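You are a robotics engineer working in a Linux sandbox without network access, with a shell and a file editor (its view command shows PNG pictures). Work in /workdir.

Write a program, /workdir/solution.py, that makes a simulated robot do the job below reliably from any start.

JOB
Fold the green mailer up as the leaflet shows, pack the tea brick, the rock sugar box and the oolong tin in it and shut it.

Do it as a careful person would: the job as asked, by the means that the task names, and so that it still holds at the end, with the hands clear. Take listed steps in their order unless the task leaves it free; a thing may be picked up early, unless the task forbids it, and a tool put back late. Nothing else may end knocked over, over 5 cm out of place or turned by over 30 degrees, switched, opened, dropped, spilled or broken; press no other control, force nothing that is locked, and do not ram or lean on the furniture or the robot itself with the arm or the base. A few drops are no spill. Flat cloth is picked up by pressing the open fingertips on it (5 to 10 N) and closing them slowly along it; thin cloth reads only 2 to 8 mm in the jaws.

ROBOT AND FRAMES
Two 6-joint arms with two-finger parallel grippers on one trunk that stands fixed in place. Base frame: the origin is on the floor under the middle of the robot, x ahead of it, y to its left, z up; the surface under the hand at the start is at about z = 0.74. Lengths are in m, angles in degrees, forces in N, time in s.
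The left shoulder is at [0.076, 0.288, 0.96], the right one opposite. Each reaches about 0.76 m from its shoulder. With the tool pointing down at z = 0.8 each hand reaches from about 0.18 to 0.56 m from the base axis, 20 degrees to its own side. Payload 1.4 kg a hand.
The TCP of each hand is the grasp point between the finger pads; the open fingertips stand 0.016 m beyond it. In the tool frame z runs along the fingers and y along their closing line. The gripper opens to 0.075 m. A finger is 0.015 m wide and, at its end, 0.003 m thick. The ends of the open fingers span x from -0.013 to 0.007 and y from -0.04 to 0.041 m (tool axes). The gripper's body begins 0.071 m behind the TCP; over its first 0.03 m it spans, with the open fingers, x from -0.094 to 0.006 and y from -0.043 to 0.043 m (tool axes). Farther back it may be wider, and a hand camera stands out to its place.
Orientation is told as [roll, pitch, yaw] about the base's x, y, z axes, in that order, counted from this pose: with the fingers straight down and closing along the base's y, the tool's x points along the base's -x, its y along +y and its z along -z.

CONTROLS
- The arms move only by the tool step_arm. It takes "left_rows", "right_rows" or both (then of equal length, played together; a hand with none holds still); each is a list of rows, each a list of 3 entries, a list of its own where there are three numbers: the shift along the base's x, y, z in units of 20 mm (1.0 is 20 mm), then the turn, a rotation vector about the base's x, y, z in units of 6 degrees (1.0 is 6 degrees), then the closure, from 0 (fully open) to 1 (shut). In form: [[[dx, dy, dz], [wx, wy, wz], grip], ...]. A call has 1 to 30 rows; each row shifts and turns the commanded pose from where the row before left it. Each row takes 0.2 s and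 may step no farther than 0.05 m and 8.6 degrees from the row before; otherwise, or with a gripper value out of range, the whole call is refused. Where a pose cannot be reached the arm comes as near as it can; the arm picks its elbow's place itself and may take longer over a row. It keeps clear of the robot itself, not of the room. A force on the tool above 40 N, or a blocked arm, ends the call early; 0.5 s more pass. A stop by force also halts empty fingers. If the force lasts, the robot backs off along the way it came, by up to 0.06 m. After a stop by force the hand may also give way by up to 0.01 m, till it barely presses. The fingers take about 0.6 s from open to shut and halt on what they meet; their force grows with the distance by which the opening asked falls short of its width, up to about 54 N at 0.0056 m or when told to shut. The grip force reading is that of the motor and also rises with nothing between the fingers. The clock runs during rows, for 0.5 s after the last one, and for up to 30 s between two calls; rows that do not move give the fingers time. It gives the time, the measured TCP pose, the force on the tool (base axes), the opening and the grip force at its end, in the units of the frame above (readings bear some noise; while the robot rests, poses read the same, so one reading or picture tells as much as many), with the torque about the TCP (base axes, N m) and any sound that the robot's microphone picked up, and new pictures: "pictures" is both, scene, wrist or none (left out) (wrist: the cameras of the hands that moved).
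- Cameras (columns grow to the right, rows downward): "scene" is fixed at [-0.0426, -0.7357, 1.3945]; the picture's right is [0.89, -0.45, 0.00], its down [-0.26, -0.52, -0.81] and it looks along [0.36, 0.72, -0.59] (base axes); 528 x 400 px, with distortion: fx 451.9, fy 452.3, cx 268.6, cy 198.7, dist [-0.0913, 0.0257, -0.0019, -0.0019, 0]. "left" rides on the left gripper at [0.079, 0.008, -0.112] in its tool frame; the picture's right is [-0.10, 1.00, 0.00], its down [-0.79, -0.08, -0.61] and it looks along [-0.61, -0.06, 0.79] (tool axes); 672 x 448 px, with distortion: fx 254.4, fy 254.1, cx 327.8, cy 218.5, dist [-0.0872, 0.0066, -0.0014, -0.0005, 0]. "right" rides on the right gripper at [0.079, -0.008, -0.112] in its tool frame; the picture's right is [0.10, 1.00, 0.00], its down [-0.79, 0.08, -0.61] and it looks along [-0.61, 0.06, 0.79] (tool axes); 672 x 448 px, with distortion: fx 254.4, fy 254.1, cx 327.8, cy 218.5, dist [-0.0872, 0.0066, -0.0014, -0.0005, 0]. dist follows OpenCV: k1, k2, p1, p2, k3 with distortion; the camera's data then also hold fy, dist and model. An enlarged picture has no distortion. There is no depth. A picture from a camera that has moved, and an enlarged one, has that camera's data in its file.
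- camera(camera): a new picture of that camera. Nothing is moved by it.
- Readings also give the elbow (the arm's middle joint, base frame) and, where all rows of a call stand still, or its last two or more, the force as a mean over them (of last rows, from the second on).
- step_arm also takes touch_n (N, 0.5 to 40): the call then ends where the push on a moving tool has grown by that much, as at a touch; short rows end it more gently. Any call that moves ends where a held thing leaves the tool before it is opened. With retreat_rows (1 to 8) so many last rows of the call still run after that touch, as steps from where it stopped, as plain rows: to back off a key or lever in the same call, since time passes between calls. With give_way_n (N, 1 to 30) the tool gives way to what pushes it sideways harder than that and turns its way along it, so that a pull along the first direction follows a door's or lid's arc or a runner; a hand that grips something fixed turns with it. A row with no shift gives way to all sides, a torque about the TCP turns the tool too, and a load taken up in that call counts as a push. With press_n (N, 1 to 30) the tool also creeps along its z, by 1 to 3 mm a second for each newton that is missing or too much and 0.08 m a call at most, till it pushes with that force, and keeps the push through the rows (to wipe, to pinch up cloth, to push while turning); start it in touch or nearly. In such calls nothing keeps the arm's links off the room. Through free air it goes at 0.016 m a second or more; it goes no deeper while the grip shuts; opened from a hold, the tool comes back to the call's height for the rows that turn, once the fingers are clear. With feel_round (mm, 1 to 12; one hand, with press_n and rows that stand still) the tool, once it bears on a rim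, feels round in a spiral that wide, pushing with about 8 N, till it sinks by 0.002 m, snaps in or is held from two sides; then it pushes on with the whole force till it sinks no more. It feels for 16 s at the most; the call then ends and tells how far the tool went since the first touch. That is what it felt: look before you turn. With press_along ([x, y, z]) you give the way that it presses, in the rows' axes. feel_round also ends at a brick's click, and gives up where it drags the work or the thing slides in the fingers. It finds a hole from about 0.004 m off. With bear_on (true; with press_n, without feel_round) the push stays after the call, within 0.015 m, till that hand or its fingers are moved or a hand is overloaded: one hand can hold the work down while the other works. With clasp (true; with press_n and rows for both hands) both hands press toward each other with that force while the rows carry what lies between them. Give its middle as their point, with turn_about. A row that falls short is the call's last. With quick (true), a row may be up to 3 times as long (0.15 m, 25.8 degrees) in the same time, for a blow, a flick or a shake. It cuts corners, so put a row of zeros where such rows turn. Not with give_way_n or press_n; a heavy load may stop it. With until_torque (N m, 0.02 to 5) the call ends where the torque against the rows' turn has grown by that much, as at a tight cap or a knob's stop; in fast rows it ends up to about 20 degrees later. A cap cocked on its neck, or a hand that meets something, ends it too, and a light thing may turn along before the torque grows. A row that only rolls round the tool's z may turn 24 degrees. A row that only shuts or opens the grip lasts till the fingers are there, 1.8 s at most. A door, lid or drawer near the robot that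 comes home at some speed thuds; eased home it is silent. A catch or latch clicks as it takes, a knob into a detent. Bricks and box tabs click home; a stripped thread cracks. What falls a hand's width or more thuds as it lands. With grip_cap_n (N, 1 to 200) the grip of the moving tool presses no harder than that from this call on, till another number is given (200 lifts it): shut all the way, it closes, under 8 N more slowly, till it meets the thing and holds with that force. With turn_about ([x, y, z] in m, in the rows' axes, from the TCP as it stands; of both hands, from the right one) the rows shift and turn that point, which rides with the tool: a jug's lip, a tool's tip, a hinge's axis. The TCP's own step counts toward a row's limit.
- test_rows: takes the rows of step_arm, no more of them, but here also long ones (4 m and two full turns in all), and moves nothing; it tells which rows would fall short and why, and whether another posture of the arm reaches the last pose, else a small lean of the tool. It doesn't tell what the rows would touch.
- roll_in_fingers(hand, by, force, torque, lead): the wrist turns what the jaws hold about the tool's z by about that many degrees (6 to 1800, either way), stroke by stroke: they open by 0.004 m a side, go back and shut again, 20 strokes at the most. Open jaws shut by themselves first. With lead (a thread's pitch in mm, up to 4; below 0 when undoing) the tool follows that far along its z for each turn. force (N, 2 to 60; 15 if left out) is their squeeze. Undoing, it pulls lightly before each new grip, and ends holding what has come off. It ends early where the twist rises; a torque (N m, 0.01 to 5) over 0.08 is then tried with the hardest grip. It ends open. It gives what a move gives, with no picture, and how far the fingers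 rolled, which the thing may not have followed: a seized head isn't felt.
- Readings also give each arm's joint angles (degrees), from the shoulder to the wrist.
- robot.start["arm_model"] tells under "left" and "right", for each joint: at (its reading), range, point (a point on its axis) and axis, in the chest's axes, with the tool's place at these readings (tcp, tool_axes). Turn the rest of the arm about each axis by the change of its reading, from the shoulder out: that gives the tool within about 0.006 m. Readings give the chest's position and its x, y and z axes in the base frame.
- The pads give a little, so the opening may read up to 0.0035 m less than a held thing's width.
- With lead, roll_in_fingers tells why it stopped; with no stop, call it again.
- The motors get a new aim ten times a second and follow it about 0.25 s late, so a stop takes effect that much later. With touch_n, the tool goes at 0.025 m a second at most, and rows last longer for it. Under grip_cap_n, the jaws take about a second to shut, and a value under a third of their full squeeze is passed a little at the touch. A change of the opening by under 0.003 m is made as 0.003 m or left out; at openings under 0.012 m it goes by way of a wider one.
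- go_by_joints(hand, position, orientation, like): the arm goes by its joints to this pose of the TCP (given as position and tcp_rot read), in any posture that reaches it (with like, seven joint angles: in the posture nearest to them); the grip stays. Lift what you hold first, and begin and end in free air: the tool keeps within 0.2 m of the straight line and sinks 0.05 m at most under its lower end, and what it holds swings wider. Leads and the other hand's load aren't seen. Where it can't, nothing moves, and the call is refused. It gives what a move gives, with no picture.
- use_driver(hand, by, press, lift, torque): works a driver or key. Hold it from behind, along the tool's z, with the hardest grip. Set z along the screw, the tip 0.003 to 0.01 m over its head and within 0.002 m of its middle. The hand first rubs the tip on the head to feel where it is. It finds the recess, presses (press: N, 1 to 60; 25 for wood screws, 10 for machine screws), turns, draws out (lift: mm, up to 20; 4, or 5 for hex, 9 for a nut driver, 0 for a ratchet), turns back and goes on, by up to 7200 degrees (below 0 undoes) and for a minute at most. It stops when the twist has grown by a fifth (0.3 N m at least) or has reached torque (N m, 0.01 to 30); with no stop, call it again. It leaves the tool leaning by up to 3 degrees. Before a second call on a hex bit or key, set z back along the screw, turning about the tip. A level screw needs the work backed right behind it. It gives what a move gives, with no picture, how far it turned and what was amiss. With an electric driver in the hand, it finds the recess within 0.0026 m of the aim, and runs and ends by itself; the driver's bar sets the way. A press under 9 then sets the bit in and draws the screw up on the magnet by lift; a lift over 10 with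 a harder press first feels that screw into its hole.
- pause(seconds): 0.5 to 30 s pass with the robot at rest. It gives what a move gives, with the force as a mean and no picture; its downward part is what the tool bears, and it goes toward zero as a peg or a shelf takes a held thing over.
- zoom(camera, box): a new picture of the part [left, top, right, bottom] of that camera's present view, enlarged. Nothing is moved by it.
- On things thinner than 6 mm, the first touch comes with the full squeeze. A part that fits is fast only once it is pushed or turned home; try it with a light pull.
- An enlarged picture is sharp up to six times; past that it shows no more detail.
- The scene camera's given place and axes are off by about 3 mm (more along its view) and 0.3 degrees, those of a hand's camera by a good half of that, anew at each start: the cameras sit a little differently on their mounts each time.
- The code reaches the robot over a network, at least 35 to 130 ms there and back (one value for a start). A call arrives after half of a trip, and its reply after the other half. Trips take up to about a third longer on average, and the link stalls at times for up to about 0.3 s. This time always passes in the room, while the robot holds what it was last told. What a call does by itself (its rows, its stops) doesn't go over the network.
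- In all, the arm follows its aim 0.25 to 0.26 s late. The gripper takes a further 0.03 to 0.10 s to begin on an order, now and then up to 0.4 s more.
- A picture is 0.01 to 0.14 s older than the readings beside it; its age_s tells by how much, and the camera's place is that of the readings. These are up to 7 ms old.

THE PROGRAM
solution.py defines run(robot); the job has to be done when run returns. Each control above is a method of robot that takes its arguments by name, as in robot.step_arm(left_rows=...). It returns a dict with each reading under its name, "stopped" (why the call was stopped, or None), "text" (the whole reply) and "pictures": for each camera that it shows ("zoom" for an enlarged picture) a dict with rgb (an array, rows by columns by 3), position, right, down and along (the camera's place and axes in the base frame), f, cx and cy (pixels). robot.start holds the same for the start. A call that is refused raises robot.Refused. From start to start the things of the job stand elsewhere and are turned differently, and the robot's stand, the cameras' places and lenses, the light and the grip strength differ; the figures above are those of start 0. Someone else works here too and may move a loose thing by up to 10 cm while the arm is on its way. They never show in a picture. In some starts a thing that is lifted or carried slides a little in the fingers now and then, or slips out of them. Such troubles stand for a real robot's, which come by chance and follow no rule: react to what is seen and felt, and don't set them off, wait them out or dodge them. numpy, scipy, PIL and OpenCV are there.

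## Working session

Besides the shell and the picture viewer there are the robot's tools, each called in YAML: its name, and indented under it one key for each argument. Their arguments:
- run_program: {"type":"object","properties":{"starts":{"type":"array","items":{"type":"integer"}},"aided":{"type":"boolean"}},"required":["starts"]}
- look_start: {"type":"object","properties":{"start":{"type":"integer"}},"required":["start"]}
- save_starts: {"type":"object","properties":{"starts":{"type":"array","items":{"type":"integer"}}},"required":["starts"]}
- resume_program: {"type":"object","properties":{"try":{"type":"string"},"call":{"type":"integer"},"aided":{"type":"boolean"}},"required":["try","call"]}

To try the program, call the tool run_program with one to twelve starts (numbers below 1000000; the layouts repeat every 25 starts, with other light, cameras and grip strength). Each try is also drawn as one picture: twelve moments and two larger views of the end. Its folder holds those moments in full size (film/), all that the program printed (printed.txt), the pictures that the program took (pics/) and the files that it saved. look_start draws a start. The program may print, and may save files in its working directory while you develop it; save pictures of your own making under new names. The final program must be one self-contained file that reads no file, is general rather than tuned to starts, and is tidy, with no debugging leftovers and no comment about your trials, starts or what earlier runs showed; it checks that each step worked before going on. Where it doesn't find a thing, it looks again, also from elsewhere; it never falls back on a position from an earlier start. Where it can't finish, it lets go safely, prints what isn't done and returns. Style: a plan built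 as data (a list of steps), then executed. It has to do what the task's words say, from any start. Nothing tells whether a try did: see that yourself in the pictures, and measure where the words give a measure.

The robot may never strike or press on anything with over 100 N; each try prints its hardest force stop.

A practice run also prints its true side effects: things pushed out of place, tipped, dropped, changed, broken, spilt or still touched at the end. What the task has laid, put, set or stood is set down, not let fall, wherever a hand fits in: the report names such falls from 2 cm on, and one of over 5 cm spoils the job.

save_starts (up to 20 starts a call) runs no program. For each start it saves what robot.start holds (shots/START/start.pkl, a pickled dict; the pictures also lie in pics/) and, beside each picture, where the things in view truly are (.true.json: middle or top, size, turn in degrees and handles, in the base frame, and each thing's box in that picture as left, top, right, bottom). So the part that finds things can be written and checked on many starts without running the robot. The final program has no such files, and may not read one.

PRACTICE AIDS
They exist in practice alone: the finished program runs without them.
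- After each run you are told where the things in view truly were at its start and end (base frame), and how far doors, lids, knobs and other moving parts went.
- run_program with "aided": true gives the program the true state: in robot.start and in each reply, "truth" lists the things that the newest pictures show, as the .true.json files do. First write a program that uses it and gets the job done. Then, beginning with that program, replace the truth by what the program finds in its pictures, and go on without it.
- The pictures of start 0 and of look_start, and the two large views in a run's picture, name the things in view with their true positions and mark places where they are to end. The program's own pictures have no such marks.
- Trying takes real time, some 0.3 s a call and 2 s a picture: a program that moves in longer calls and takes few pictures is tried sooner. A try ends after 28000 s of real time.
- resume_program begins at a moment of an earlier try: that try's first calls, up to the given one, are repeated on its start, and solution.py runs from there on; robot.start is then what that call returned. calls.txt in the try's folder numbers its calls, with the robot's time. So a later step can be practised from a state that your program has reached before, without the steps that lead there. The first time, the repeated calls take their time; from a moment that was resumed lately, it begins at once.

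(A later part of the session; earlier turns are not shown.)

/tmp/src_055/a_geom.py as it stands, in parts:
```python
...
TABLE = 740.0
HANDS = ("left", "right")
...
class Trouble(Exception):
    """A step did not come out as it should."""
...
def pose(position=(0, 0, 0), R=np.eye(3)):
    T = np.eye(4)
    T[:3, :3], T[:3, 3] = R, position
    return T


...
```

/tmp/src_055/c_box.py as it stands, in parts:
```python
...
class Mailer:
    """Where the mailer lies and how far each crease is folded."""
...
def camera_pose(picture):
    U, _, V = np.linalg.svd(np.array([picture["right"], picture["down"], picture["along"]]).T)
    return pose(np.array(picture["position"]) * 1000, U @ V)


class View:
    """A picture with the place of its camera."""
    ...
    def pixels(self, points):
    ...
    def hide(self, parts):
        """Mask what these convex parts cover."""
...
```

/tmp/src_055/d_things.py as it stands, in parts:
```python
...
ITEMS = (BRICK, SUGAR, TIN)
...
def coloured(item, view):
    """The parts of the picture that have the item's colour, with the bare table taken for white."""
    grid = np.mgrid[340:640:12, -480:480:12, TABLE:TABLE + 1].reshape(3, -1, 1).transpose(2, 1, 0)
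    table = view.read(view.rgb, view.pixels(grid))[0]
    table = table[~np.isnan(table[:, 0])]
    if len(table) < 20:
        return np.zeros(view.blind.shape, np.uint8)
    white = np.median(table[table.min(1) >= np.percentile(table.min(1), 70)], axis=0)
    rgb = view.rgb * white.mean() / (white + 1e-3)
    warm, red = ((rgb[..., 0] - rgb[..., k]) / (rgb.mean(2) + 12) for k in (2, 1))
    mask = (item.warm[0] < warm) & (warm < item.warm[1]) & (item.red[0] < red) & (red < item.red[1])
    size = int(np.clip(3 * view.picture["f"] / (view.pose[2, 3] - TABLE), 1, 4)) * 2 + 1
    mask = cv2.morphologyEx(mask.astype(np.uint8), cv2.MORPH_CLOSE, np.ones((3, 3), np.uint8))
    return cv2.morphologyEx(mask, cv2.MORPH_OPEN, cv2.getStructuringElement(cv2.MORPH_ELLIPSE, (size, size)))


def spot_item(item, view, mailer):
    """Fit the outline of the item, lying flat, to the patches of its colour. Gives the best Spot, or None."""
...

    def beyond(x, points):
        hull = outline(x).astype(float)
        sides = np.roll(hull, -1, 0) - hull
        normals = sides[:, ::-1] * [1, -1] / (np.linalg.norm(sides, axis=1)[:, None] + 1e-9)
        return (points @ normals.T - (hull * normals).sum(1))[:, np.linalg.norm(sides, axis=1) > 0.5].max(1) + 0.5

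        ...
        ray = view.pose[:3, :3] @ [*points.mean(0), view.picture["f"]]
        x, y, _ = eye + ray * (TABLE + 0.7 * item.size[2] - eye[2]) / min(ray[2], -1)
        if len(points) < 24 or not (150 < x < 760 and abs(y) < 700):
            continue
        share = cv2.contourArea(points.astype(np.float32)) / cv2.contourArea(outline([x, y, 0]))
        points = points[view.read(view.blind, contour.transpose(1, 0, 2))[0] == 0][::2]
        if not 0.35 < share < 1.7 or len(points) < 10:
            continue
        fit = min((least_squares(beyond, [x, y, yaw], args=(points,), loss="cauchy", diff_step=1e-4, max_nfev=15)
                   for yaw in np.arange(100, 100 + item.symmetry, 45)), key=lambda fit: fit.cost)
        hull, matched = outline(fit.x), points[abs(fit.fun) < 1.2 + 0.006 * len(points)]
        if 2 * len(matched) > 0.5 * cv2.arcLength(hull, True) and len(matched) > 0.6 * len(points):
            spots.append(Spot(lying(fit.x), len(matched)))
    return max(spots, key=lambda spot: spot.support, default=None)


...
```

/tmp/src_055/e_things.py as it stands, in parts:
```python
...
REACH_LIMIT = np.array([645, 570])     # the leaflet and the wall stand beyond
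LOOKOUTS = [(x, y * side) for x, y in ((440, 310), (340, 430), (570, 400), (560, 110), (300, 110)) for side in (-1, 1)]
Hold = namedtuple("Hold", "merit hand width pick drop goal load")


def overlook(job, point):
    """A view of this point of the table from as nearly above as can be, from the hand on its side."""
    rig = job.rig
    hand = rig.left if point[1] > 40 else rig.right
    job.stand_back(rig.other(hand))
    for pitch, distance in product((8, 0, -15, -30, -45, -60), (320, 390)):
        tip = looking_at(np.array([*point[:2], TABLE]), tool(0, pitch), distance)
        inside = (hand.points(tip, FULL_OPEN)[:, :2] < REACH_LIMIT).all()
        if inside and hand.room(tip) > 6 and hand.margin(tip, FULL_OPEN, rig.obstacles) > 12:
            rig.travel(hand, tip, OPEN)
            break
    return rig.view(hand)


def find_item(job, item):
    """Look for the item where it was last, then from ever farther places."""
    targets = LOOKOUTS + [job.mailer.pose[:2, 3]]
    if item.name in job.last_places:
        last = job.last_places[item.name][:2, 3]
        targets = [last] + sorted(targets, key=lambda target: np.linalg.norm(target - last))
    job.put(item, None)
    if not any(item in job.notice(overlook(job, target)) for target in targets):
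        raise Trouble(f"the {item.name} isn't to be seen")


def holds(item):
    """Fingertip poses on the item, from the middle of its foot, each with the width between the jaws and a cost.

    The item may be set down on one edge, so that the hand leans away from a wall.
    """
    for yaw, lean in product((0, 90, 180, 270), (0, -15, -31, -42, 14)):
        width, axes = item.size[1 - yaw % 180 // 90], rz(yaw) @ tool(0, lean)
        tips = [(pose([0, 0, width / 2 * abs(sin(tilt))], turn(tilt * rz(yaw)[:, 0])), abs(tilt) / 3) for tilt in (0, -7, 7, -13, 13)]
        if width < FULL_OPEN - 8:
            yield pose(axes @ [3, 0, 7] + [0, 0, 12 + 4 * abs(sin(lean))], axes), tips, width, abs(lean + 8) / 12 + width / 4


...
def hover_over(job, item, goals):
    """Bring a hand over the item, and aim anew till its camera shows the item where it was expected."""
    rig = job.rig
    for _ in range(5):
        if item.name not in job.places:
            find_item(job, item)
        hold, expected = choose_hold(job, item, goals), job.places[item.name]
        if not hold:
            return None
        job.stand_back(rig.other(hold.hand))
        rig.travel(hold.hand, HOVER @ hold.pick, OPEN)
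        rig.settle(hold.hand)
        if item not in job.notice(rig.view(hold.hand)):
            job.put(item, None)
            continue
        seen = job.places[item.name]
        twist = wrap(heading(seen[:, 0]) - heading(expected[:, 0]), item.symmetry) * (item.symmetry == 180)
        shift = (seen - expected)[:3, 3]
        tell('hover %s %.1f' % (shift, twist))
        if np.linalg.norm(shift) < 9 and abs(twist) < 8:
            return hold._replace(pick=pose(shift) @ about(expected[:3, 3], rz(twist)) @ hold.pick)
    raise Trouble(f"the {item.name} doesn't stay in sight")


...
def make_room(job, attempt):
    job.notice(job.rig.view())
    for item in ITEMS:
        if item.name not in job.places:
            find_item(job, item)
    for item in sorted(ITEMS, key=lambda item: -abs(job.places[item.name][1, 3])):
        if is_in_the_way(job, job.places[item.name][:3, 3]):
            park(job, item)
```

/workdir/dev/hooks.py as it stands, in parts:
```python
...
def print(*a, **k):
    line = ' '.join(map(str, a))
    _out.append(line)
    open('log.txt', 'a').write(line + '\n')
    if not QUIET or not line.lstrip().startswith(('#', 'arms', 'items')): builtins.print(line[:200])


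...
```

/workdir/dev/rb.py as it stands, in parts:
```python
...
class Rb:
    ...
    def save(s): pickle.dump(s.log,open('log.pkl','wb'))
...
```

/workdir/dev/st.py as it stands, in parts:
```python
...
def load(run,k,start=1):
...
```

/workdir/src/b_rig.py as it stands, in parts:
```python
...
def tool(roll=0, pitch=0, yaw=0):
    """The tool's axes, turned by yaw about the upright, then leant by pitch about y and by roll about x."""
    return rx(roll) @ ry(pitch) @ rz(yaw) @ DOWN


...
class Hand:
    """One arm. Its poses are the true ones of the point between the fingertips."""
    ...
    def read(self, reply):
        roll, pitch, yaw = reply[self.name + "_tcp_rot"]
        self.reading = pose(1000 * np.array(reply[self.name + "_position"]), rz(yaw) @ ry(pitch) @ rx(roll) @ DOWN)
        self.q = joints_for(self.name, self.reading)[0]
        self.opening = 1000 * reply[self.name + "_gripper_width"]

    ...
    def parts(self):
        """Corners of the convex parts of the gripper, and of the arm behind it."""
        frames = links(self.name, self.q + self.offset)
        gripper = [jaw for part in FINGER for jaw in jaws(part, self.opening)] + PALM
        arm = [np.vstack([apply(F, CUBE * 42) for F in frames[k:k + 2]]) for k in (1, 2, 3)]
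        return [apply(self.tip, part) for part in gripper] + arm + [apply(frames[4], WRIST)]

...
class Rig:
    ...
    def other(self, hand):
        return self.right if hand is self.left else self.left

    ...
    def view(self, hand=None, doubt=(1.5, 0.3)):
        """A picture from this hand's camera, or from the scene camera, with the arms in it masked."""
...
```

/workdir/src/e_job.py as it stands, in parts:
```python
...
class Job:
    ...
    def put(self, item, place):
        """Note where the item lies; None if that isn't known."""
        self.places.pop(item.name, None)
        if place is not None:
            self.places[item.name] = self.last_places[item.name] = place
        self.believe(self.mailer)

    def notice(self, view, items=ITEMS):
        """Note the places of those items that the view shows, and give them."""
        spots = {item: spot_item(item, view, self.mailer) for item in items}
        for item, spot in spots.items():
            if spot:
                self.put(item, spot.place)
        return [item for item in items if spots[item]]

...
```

```bash
cd /workdir; sed -e 's/ T@/ @/' runs/056_start1/log.txt | cut -c1-130; cat runs/056_start0/log.txt | cut -c1-150; ls runs/056_start0/pics | grep png | tr '\n' ' '
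```

```text
#5 [0] find the flat mailer (2s) @450,-63,1 | @440,-79,1
arms [ 1.2 -0.5  0.6  0.7  1.5  4.3] [-1.1 -0.   0.7  2.3 -0.3 -2.7] misfit 1.12 12
#33 [1] gauge the arms (2s) @431,-86,0 | @440,-79,1
#42 hover [-1.6  1.5  0. ] 0.0 @440,-79,1
#48 gripped 51.9 of 53 [ 0.6  0.2 -2.3] @440,-79,1
#55 down [-3.5 -0.6 -2.5] @440,-79,1
#63 hover [0.4 1.5 0. ] 0.5 @440,-79,1
#66 gripped 41.4 of 42 [0.3 0.6 0.8] @440,-79,1
#76 down [-0.4  0.3  0.1] @440,-79,1
#79 [2] set aside what is in the way (1s) @431,-86,0 | @440,-79,1
#83 look s653 m0.07 d [-8.2 -8.8] -1.0 
#91 look s627 m0.04 d [-7.7 -7.2] -0.7 
#101 look s608 m0.03 d [-8.6 -6.9] -0.7 
#101 [3] lay the blank straight (1s) @407,-14,-2 | @416,-7,-1
arms [ 1.1 -0.1  0.5  0.5  1.4  4.1] [-0.9  1.1 -0.6  2.9 -0.3 -2.6] misfit 1.81 16
#136 [4] gauge the arms at the work spot (3s) @408,-12,-2 | @416,-7,-1
#151 look s478 m0.09 d [-6.9 -7.2] -0.7 
#165 look s476 m0.08 d [-7.3 -7.4] -0.8 
#165 [5] start the front crease (1s) @413,-5,-6 | @420,2,-5 fr=22
#183 look s491 m0.09 d [-10.2  -5.7] -0.6 
#183 [6] start the back crease (1s) @411,-7,-6 | @421,-1,-5 ba=41
#188 at 143 extra 0.0 @421,-1,-5 ba=143 li=-4 LBE=-18
#189 at 143 extra 1.1 @421,-1,-5 LBE=-20
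#190 at 144 extra 2.0 @421,-1,-5 ba=144 li=-6 LBE=-22
#198 look s497 m0.08 d [-8.4 -8.5] -0.7 RBE:-12/-8
#198 [7] stand the back wall up (1s) @413,-9,-6 | @421,-1,-5 ba=78 li=-1 LBE=-8 RBE=-8
#205 at 150 extra 0.0 @421,-1,-5 fr=144 LFE=-21 RFE=-21
#206 at 152 extra 1.1 @421,-1,-5 fr=147 LFE=-28 RFE=-28
#214 look s526 m0.08 d [-7.4 -8.7] -0.6 RFE:-22/-11
#221 at 161 extra 0.0 @421,-1,-5 fr=156 LFE=-58 RFE=-58
#222 at 165 extra 2.2 @421,-1,-5 fr=160 LFE=-74 RFE=-74
#223 at 167 extra 3.4 @421,-1,-5 LFE=-77 RFE=-77
#232 look s567 m0.07 d [-7.4 -8.1] -0.5 
#232 [8] stand the front wall up (2s) @414,-9,-6 | @421,-1,-5 fr=93 LFE=-41 RFE=-41
#246 look s740 m0.12 d [-8.8 -7.5] -1.1 
#260 look s794 m0.10 d [-8.4 -7.3] -0.8 
#260 [9] turn the front to the robot (1s) @430,-0,-90 | @438,7,-89 fr=89 ba=75
#267 peak @438,7,-89 ba=65 LBE=145 LG=1
#275 look s764 m0.11 d [-8.3 -7.5] -1.1 
#275 [10] fold the left back ear in (1s) @431,0,-90 | @439,8,-89 LBE=76
#282 peak @439,8,-90 fr=83 LFE=155
#290 look s786 m0.09 d [-7.9 -7.6] -0.1 LFE:77/81
#290 [11] fold the left front ear in (1s) @431,0,-90 | @439,8,-90 LFE=81
#297 peak @439,8,-90 ba=62 RBE=141
#305 look s776 m0.09 d [-7.9 -8.3] -0.1 
#312 peak @439,8,-90 ba=56 RBE=164
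#320 look s777 m0.09 d [-8.6 -7.5] -0.1 
#320 [12] fold the right back ear in (2s) @431,-0,-90 | @440,7,-90 ba=58 RBE=85
#327 peak @440,7,-90 fr=80 RFE=155
#335 look s670 m0.09 d [-9.1 -7.6] -0.1 fr:72/79 RFE:-0/81
#341 peak @440,7,-90 fr=56 RFE=172
#349 look s584 m0.20 d [-7.9 -8.1] -1.1 fr:71/75 RFE:89/94
#349 [13] fold the right front ear in (2s) @432,-1,-90 | @440,7,-89 fr=75 RFE=94
#356 under @437,8,-90 t18 fr=55 ba=59
#359 180 @437,9,-90 fr=90 RBE=97 RW=90 RT=38 RI=44
#365 205 67.8 [ 0.2  0.7 -2.2] @435,9,-88 ba=90 li=1 RBE=89 RW=88 RT=64 RI=52
#366 230 36.3 @434,5,-88 ba=89 RW=90 RT=76 RI=59
#369 shut 8.7 @439,6,-89 ba=83 RFE=90 RT=70 RI=111
#371 rolled 15.6 [-28.5   9.2   1.8] @444,14,-89 RW=90 RT=72 RI=108
#373 shut 8.4 @442,5,-89
#375 rolled 16.5 [-28.4   5.6   2.1] @446,10,-89 RT=79 RI=101
#377 shut 8.4 @445,6,-90 fr=90 RT=77 RI=104
#379 rolled 15.3 [-26.8   9.3   1.6] @450,14,-89 RT=78 RI=102
#381 up @448,14,-90 fr=88 RT=76
roll the right side wall over: the tabs didn't click home
#389 look s753 m0.15 d [-8.9 -8.4] -0.3 RBE:81/90 RW:99/90 RT:12/76 RI:109/103
#396 under @445,15,-90 fr=86 RW=90
#399 180 @445,14,-90 fr=90
#405 205 67.5 [-8.6 -7.2 -8. ] @436,11,-85
#406 230 35.7 @436,11,-85
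#409 shut 8.7 @446,10,-89 t1 RT=75 RI=105
#411 rolled 15.6 [-32.2   5.5   1.5] @450,17,-89 RW=90 RT=77 RI=103
#413 shut 8.7 @449,12,-90 fr=88 RT=76 RI=105
  #415 heard: click, click
#415 rolled 16.2 [-31.4   4.7   3.6] @452,16,-90 RT=80 RI=101
#417 up @450,18,-90 ba=88 RW=90 RI=99
#422 look s712 m0.16 d [-7.8 -8. ] -0.5 RFE:81/90 RBE:80/90 RT:89/80 RI:90/99
#422 [14] roll the right side wall over (10s) @442,10,-91 | @450,18,-90
#429 under @448,19,-90 t2
#432 180 @446,16,-90 fr=90 LFE=89 LBE=89 LW=85 LT=81 LI=12
#438 205 66.6 [-1.3  3.9  1.7] @442,15,-92 LW=82 LT=84 LI=30 RG=2
#439 230 36.0 @443,19,-92 ba=89 LBE=90 LW=90 LT=98 LI=37 RG=3
#442 shut 8.7 @448,12,-90 li=-1 LT=74 LI=107 RG=1
  #444 heard: click, click
#444 rolled 16.5 [-29.6   3.6   3.3] @451,11,-90 LT=80 LI=101
#446 up @451,9,-90 LI=100
#451 look s629 m0.22 d [-7.9 -9. ] -0.4 fr:87/90 LFE:75/90 LBE:74/90 LT:90/80 LI:90/100 RFE:80/90 RBE:80/90 RT:88/80 RI:90/99
#451 [15] roll the left side wall over (1s) @443,-0,-90 | @451,9,-90
#457 ridge [-1.2 -1.2 -2.5] @451,9,-90 LT=95 LI=86
#460 [16] press the left side wall home (0s) @443,-0,-90 | @451,9,-90 LW=90 LT=94
#465 ridge [-0.5  2.9 -3.5] @451,9,-90 RT=92 RI=89
#468 [17] press the right side wall home (0s) @443,-0,-90 | @451,9,-90
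#483 look s649 m0.22 d [-8.  -8.1] -0.5 LFE:76/90 LBE:75/90 RFE:80/90 RBE:80/90
#483 [18] set the box straight (0s) @428,4,-89 | @436,12,-89 RT=91
#486 hover [2.1 1.5 0. ] 0.5 @436,12,-89
#492 gripped 44.7 of 45 [-1.5  0.3 -2.1] @436,12,-89
#502 down [-0.9 -1.6 -2.7] @436,12,-89
#507 seen [51.2  5.8  2.7] @436,12,-89
#507 [19] pack the tea brick (1s) @428,4,-89 | @436,12,-89
   items  brick[52.   1.1 12. ]y-89t0
#512 hover [-4.2  1.4  0. ] -1.2 @436,12,-89
#518 gripped 41.1 of 42 [-0.4 -0.   0.9] @436,12,-89
#525 down [-0.8 -0.5  1.5] @436,12,-89
#530 seen [-2.3  3.   2.7] @436,12,-89
#530 [20] pack the rock sugar box (1s) @428,4,-89 | @436,12,-89
   items  brick[52.   1.1 12. ]y-89t0 box[-1.  0. 13.]y-89t0
#535 hover [-2.5 -0.3  0. ] 0.0 @436,12,-89
#540 gripped 51.6 of 53 [-1.5 -0.5 -2.1] @436,12,-89
#551 down [-1.6 -0.3 -3.6] @436,12,-89
#556 seen [-47.7   7.6   2.7] @436,12,-89
#556 [21] pack the oolong tin (1s) @428,4,-89 | @436,12,-89
   items  brick[52.   1.1 12. ]y-89t0 box[ 2. -0. 13.]y-88t0 tin[-44.9   4.8  13. ]y56t0
#565 turned @438,12,-89 LG=98 RG=96
#566 carried @442,10,-89 li=32 LG=95 RG=93
#569 one left @442,10,-89 RG=84
#578 both left [1.8 1.1 0.5] @441,10,-89 ba=91 LG=83
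#581 61 [16.2  0.6 31. ] @441,10,-89 t5 li=33 fl=25 LT=95
#586 flap left @440,6,-89 li=58 fl=4 LG=88 RG=88
#589 lid down @440,6,-89 li=88
#590 lid free @440,6,-89 li=63
#595 look s570 m0.15 d [-6.8 -8.8] -0.4 LFE:77/90 LBE:76/90 RFE:80/90 RBE:82/90
#595 [22] tuck the lid's wings in (1s) @433,-3,-89 | @440,6,-89
#598 held @440,6,-89 li=88
#601 peak [-3.6 -4.8  2. ] @440,6,-89 fr=91 li=86 fl=50
#609 look s497 m0.15 d [-7.2 -8.8] -0.5 LFE:79/90 LBE:78/90 RFE:82/90
#609 [23] bend the flap (1s) @433,-3,-89 | @440,6,-89 li=70 fl=22
   items  brick[52.   0.1 12. ]y-89t0 box[ 2. -1. 13.]y-88t0 tin[-45.    2.8  13. ]y56t0
#616 push 3.6 [15.9  4.1  7.3] @458,8,-86 t1 li=66 fl=70
#617 push 6.6 [-16.3  -0.8  -5.5] @439,9,-87 li=50 fl=128 LT=94
#618 hook [-14.2  -0.1  -9.6] @440,8,-87 li=54 fl=125
#619 relaxed [ 1.6 -1.2 -1.2] @441,8,-86 fr=90 li=58 fl=110
#621 pressed [ 2.6 -1.2 -0.5] [2.5 3.5 1.9] @441,8,-86 fr=89 li=73 fl=108
#622 out @439,7,-86 li=84 fl=95 LG=89
#623 shut [0.8 5.5 0.9] @439,7,-86 li=91 fl=88 RG=89
#629 look s615 m0.13 d [-9.2 -9.3] -1.1 li:84/91 LFE:80/90 LBE:80/90 LW:97/90 RFE:82/90 RW:97/90
#629 [24] tuck the flap in (1s) @430,-2,-87 | @439,7,-86
   items  brick[53.1  0.3 12. ]y-89t0 box[ 2.9 -1.2 13. ]y-89t0 tin[-43.7   6.1  13. ]y53t0
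#632 home [-1.   2.   3.5] @439,7,-86
#638 home [-1.9  0.3  2.5] @439,7,-86
#644 look s618 m0.13 d [-8.9 -9.5] -1.1 li:84/91 LFE:80/90 LBE:81/90 LW:97/90 RFE:81/90 RW:97/90
#644 [25] press the lid home (1s) @430,-3,-87 | @439,7,-86
END fr=89 ba=91 li=91 fl=88 LFE=90 LBE=90 LW=90 LT=94 LI=85 LG=89 RFE=90 RBE=90 RW=90 RT=91 RI=89 RG=89
#5 [0] find the flat mailer (2s) @407,-11,-37 | T@400,-20,-37
arms [-1.8  0.1  0.5  4.6  1.8 -2.7] [ 2.  -0.6  0.8 -1.7  1.1  1.3] misfit 1.30 12
#33 [1] gauge the arms (2s) @394,-8,-34 | T@400,-20,-37
set aside what is in the way: the oolong tin isn't to be seen
#75 look s639 m0.08 d [-7.4 13.3] 2.3 
set aside what is in the way: the oolong tin isn't to be seen
#116 look s630 m0.09 d [-7.7 13.5] 2.5 
set aside what is in the way: the oolong tin isn't to be seen
#152 [2] set aside what is in the way (5s) @392,-7,-35 | T@400,-20,-37
FAILED at 2 set aside what is in the way
END 
000_left.png 000_right.png 000_scene.png 004_scene.png 005_left.png 006_right.png 010_left.png 013_left.png 015_left.png 018_left.png 021_left.png 025_left.png 029_right.png 032_right.png 034_right.png 037_right.png 040_right.png 044_right.png 045_scene.png 049_right.png 053_left.png 057_right.png 061_left.png 065_right.png 069_left.png 073_right.png 077_left.png 081_right.png 085_left.png 089_right.png 096_left.png 097_right.png 098_scene.png 099_scene.png 101_right.png 105_left.png 108_right.png 112_left.png 116_right.png 119_left.png 123_right.png 126_left.png 130_right.png 133_left.png 137_right.png 144_left.png 145_right.png 146_scene.png 147_scene.png 149_right.png 152_left.png 156_right.png 159_left.png 163_right.png 166_left.png 170_right.png 173_left.png 176_right.png 180_left.png 183_right.png 
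```

```bash
cd /workdir && cat > dev/pic.py <<'E'
"""pic.py RUNDIR name... : item masks drawn on saved pictures (uses the uncalibrated camera pose)."""
import json,glob,sys,numpy as np,cv2
from PIL import Image
G={}
exec(''.join(open(f).read() for f in sorted(glob.glob('/workdir/src/[a-d]*.py'))),G); globals().update(G)
def getview(d,n):
    j=json.load(open(f'{d}/pics/{n}.json')); j['rgb']=np.array(Image.open(f'{d}/pics/{n}.png').convert('RGB'))
    return View(j,camera_pose(j),(1,1))
if __name__=='__main__':
  ims=[]
  for n in sys.argv[2:]:
    v=getview(sys.argv[1],n);im=v.picture['rgb'].copy()
    for it,col in zip(ITEMS,[(255,0,0),(0,0,255),(0,255,255)]):
        cv2.drawContours(im,cv2.findContours(coloured(it,v), cv2.RETR_EXTERNAL, cv2.CHAIN_APPROX_NONE)[0],-1,col,1)
        s=spot_item(it,v,Mailer(pose([5000,0,740])));print(n,it.name,s and (s.place[:2,3].round(),s.support))
    ims.append(im)
  Image.fromarray(np.hstack(ims)).save('/workdir/view/a.png')
E
cat runs/056_start0/pics/053_left.json | head -c 600; python3 dev/pic.py runs/056_start0 053_left 061_left
```

```text
{"position": [0.3601, 0.3016, 1.0395], "right": [0.0835, 0.9961, -0.0272], "down": [0.7265, -0.0421, 0.6859], "along": [0.6821, -0.077, -0.7271], "f": 254.4, "cx": 327.8, "cy": 218.5, "fy": 254.1, "dist": [-0.0872, 0.0066, -0.0014, -0.0005, 0], "model": "radial", "age_s": 0.083}053_left tea brick None
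053_left rock sugar box None
053_left oolong tin None
061_left tea brick None
061_left rock sugar box None
061_left oolong tin None
```

View /workdir/view/a.png

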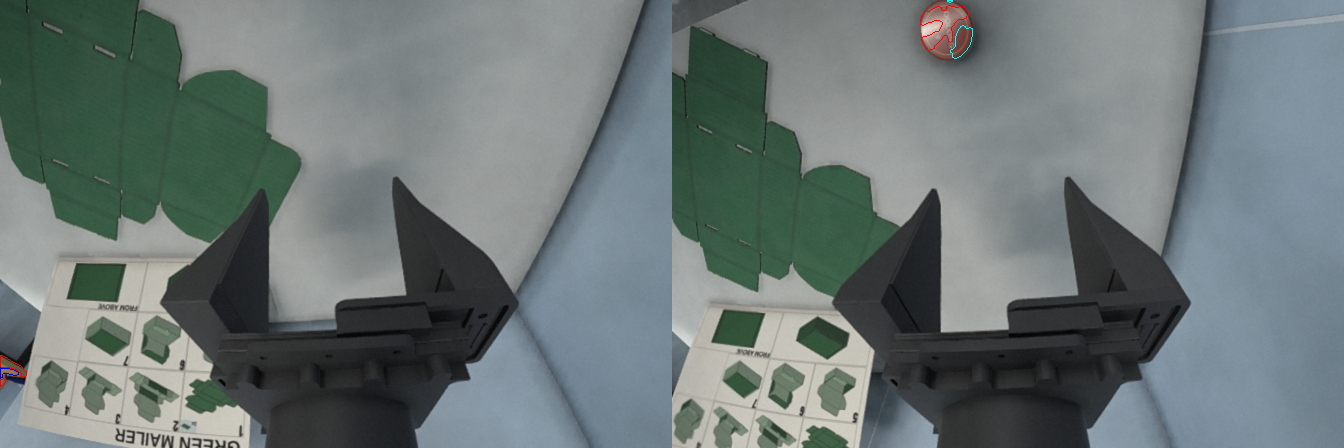

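```bash
cd /workdir && cat > /tmp/i3.py <<'E'
import sys;sys.path.insert(0,'/workdir/dev')
from pic import *
import pickle
def norm(view):
    grid = np.mgrid[340:640:12, -480:480:12, TABLE:TABLE + 1].reshape(3, -1, 1).transpose(2, 1, 0)
    table = view.read(view.rgb, view.pixels(grid))[0]
    table = table[~np.isnan(table[:, 0])]
    white = np.median(table[table.min(1) >= np.percentile(table.min(1), 70)], axis=0)
    return view.rgb * white.mean() / (white + 1e-3)
S={};crops={}
for k in range(25):
    st=pickle.load(open(f'/workdir/shots/{k}/start.pkl','rb')); H=[Hand(h,st) for h in HANDS]
    for c in ('scene','left','right'):
        T={x['name']:x for x in json.load(open(f'/workdir/shots/{k}/pics/000_{c}.true.json'))['things']}
        p=st['pictures'][c]; v=View(p,camera_pose(p),(1,1))
        for h in H: v.hide(h.parts()[:5] if h.name==c else h.parts())
        rgb=norm(v)
        for it in ITEMS:
            b=T.get(it.name,{}).get('box')
            if not b or b[0]<1 or b[1]<1 or v.blind[b[1]:b[3],b[0]:b[2]].mean()>.05: continue
            cx,cy,w,h=(b[0]+b[2])/2,(b[1]+b[3])/2,(b[2]-b[0])*.22,(b[3]-b[1])*.22
            q=rgb[int(cy-h):int(cy+h)+1,int(cx-w):int(cx+w)+1].reshape(-1,3)
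            if len(q)<9: continue
            warm=(q[:,0]-q[:,2])/(q.mean(1)+12);hue=(q[:,0]-q[:,1])/np.maximum(q[:,0]-q[:,2],1)
            S.setdefault(it.name,[]).append([*np.percentile(warm,[10,50,90]),*np.percentile(hue,[10,50,90])])
            crops.setdefault(it.name,[]).append(cv2.resize(rgb[b[1]:b[3],b[0]:b[2]].clip(0,255).astype(np.uint8),(48,48)))
np.set_printoptions(precision=2,suppress=True)
for n,v in S.items(): print(n,len(v));print(np.percentile(v,[0,5,50,95,100],axis=0))
v=getview('runs/056_start0','061_left');rgb=norm(v);q=rgb[12:52,255:295].reshape(-1,3)
warm=(q[:,0]-q[:,2])/(q.mean(1)+12);hue=(q[:,0]-q[:,1])/np.maximum(q[:,0]-q[:,2],1);print('glare',np.percentile(warm,[2,10,50,90]),np.percentile(hue,[2,10,50,90]))
rows=[]
for n,c in crops.items():
    c=(c+[c[0]*0]*56)[:56];rows+=[np.hstack(c[:28]),np.hstack(c[28:])]
Image.fromarray(np.vstack(rows)).save('/workdir/view/a.png')
E
python3 /tmp/i3.py
```

```text
tea brick 60
[[0.16 0.22 0.25 0.35 0.39 0.41]
 [0.21 0.26 0.28 0.37 0.4  0.42]
 [0.26 0.28 0.31 0.39 0.42 0.45]
 [0.28 0.3  0.33 0.41 0.44 0.47]
 [0.29 0.31 0.34 0.43 0.44 0.48]]
rock sugar box 52
[[0.67 0.9  0.98 0.17 0.2  0.21]
 [0.82 0.93 0.99 0.18 0.2  0.21]
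 [0.97 1.   1.07 0.2  0.21 0.23]
 [1.03 1.07 1.15 0.22 0.23 0.25]
 [1.06 1.09 1.16 0.24 0.25 0.26]]
oolong tin 46
[[0.52 0.7  0.87 0.53 0.92 0.95]
 [0.55 0.77 0.9  0.69 0.93 0.96]
 [0.65 0.91 1.01 0.88 0.95 0.98]
 [0.77 1.04 1.18 0.91 0.98 1.02]
 [0.78 1.11 1.28 0.94 1.   1.04]]
glare [0.13 0.16 0.29 0.55] [0.79 0.82 0.89 0.95]
```

View /workdir/view/a.png

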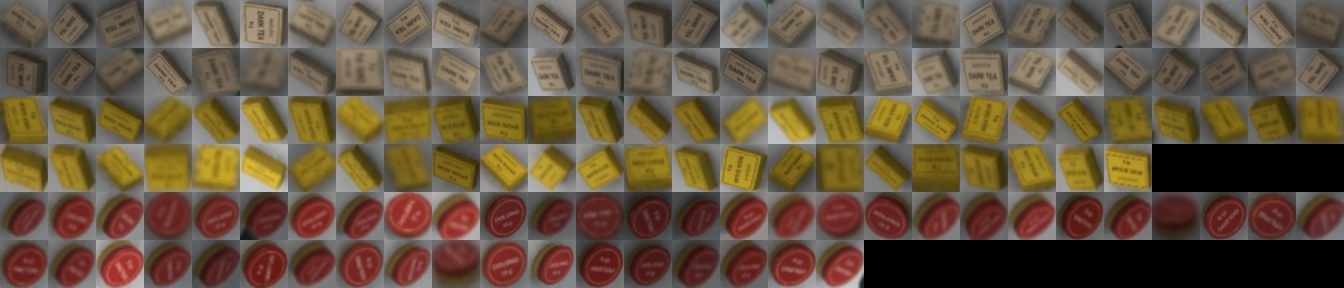

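```bash
cd /workdir && python3 - <<'E'
s=open('src/d_things.py').read()
a=s.index('# size;');b=s.index('ITEMS =')
s=s[:a]+'''# size; by how much red exceeds blue in it; its hue (yellow 0, red 1); the height where that colour begins;
# the turn after which it looks the same
Item = namedtuple("Item", "name size warm hue shown symmetry")
BRICK = Item("tea brick", (70, 45, 18), (0.14, 0.55), (0.3, 0.62), 0, 180)
SUGAR = Item("rock sugar box", (66, 42, 20), (0.33, 3), (0.04, 0.32), 0, 180)
TIN = Item("oolong tin", (53, 53, 21), (0.12, 3), (0.64, 2), 11, 15)
'''+s[b:]
s=s.replace('''    warm, red = ((rgb[..., 0] - rgb[..., k]) / (rgb.mean(2) + 12) for k in (2, 1))
    mask = (item.warm[0] < warm) & (warm < item.warm[1]) & (item.red[0] < red) & (red < item.red[1])
''','''    warm, red = ((rgb[..., 0] - rgb[..., k]) / (rgb.mean(2) + 12) for k in (2, 1))
    mask = (item.warm[0] < warm) & (warm < item.warm[1]) & (item.hue[0] * warm < red) & (red < item.hue[1] * warm)
''')
s=s.replace('''    def beyond(x, points):
        hull''','''    def beyond(x, points):
        """How far the points lie outside the outline, which blur may swell by x[3] pixels."""
        hull''')
s=s.replace('''        return (points @ normals.T - (hull * normals).sum(1))[:, np.linalg.norm(sides, axis=1) > 0.5].max(1) + 0.5''','''        outside = (points @ normals.T - (hull * normals).sum(1))[:, np.linalg.norm(sides, axis=1) > 0.5].max(1)
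        return outside + 0.5 - 2.5 * np.tanh(x[3] - 10)''')
s=s.replace("[x, y, yaw], args","[x, y, yaw, 10], args").replace('which blur may swell by x[3] pixels','which blur may swell a little')
open('src/d_things.py','w').write(s)
s=open('src/e_things.py').read()
s=s.replace('''LOOKOUTS = [(x, y * side) for x, y in ((440, 310), (340, 430), (570, 400), (560, 110), (300, 110)) for side in (-1, 1)]
''','''# points of the table, and the yaw of the hand that looks at them
LOOKOUTS = [(x, y * side, yaw) for x, y, yaw in ((420, 370, 90), (420, 230, 90), (330, 380, 0), (540, 380, 0), (420, 490, 90),
                                                 (540, 110, 0), (300, 110, 0)) for side in (-1, 1)]
''')
s=s.replace('''def overlook(job, point):''','''def overlook(job, point, yaw=0):''')
s=s.replace("tool(0, pitch), distance)","tool(0, pitch, -yaw * hand.side), distance)")
a=s.index('    targets = LOOKOUTS');b=s.index('def holds')
s=s[:a]+'''    targets = LOOKOUTS + [(*job.mailer.pose[:2, 3], 0)]
    if item.name in job.last_places:
        last = job.last_places[item.name][:2, 3]
        targets = [(*last, 0)] + sorted(targets, key=lambda target: np.linalg.norm(target[:2] - last))
    job.put(item, None)
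    for *point, yaw in targets:
        if item in job.notice(overlook(job, point, yaw), [other for other in ITEMS if other.name not in job.places]):
            return
    raise Trouble(f"the {item.name} isn't to be seen")


'''+s[b:]
s=s.replace("    job.notice(job.rig.view())\n    for item in ITEMS:\n        if item.name not in job.places:\n            find_item(job, item)\n",
"    job.notice(job.rig.view())\n    for item in ITEMS:\n        if item.name not in job.places:\n            find_item(job, item)\n")
s=s.replace("job.notice(rig.view(hold.hand)):","job.notice(rig.view(hold.hand), [item]):")
open('src/e_things.py','w').write(s)
E
python3 dev/items.py | grep -v "^miss"; python3 dev/items.py | grep -c "^miss";  python3 dev/pic.py runs/056_start0 061_left
```

```text
bad 0 left tea brick 65 1 74
bad 0 left rock sugar box 108 6 57
bad 2 left rock sugar box 80 2 52
bad 7 left rock sugar box 63 1 41
bad 8 scene oolong tin 13 0 18
bad 12 left rock sugar box 65 1 57
bad 16 left rock sugar box 71 2 45
bad 17 left rock sugar box 69 0 47
bad 18 right oolong tin 78 0 35
bad 20 scene oolong tin 12 0 25
bad 21 scene oolong tin 13 0 22
bad 21 left rock sugar box 73 85 30
bad 24 scene tea brick 16 1 45
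(True, 'tea brick') 22 [[5.1, 9.8, 16.4], [0.4, 0.7, 1.2]]
(True, 'rock sugar box') 21 [[6.0, 9.8, 10.8], [0.4, 1.6, 1.8]]
(False, 'tea brick') 37 [[13.3, 51.0, 65.2], [1.2, 3.7, 6.6]]
(False, 'rock sugar box') 39 [[19.9, 69.3, 108.3], [2.1, 4.7, 85.0]]
(False, 'oolong tin') 40 [[20.1, 38.2, 78.4], [0.0, 0.0, 0.0]]
(True, 'oolong tin') 9 [[6.7, 13.0, 13.3], [0.0, 0.0, 0.0]]
7.169463872909546
5
061_left tea brick None
061_left rock sugar box None
061_left oolong tin (array([287., 377.]), 84)
```

```bash
cd /workdir; wc -l src/*.py dev/*.py; ls runs | tail -8
```

```text
   148 src/a_geom.py
   261 src/b_rig.py
   272 src/c_box.py
    87 src/d_look.py
    81 src/d_things.py
   113 src/e_job.py
   191 src/e_things.py
    54 src/f_lay.py
   172 src/g_walls.py
   226 src/h_sides.py
    23 src/i_pack.py
   215 src/j_close.py
    64 src/z_plan.py
    47 dev/base.py
    13 dev/build.py
    15 dev/cal0.py
    35 dev/cal1.py
    33 dev/cal2.py
    28 dev/clr.py
    14 dev/e1.py
    24 dev/e10.py
     7 dev/e11.py
    23 dev/e2.py
    11 dev/e3.py
    25 dev/e4.py
    30 dev/e5.py
    33 dev/e6.py
    29 dev/e7.py
    27 dev/e8.py
    42 dev/e9.py
   174 dev/hooks.py
    24 dev/items.py
   100 dev/kin.py
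    23 dev/kin0.py
    14 dev/lay.py
    51 dev/mock.py
    11 dev/mont.py
    17 dev/pic.py
    74 dev/rb.py
    17 dev/rect.py
    19 dev/rect2.py
    10 dev/st.py
    20 dev/stiff.py
    16 dev/summ.py
     1 dev/t.py
    14 dev/x1.py
    21 dev/x2.py
    34 dev/x3.py
    15 dev/x4.py
  2998 total
050_start1
051_start1
052_start1
053_start1
054_start1
055_start1
056_start0
056_start1
```

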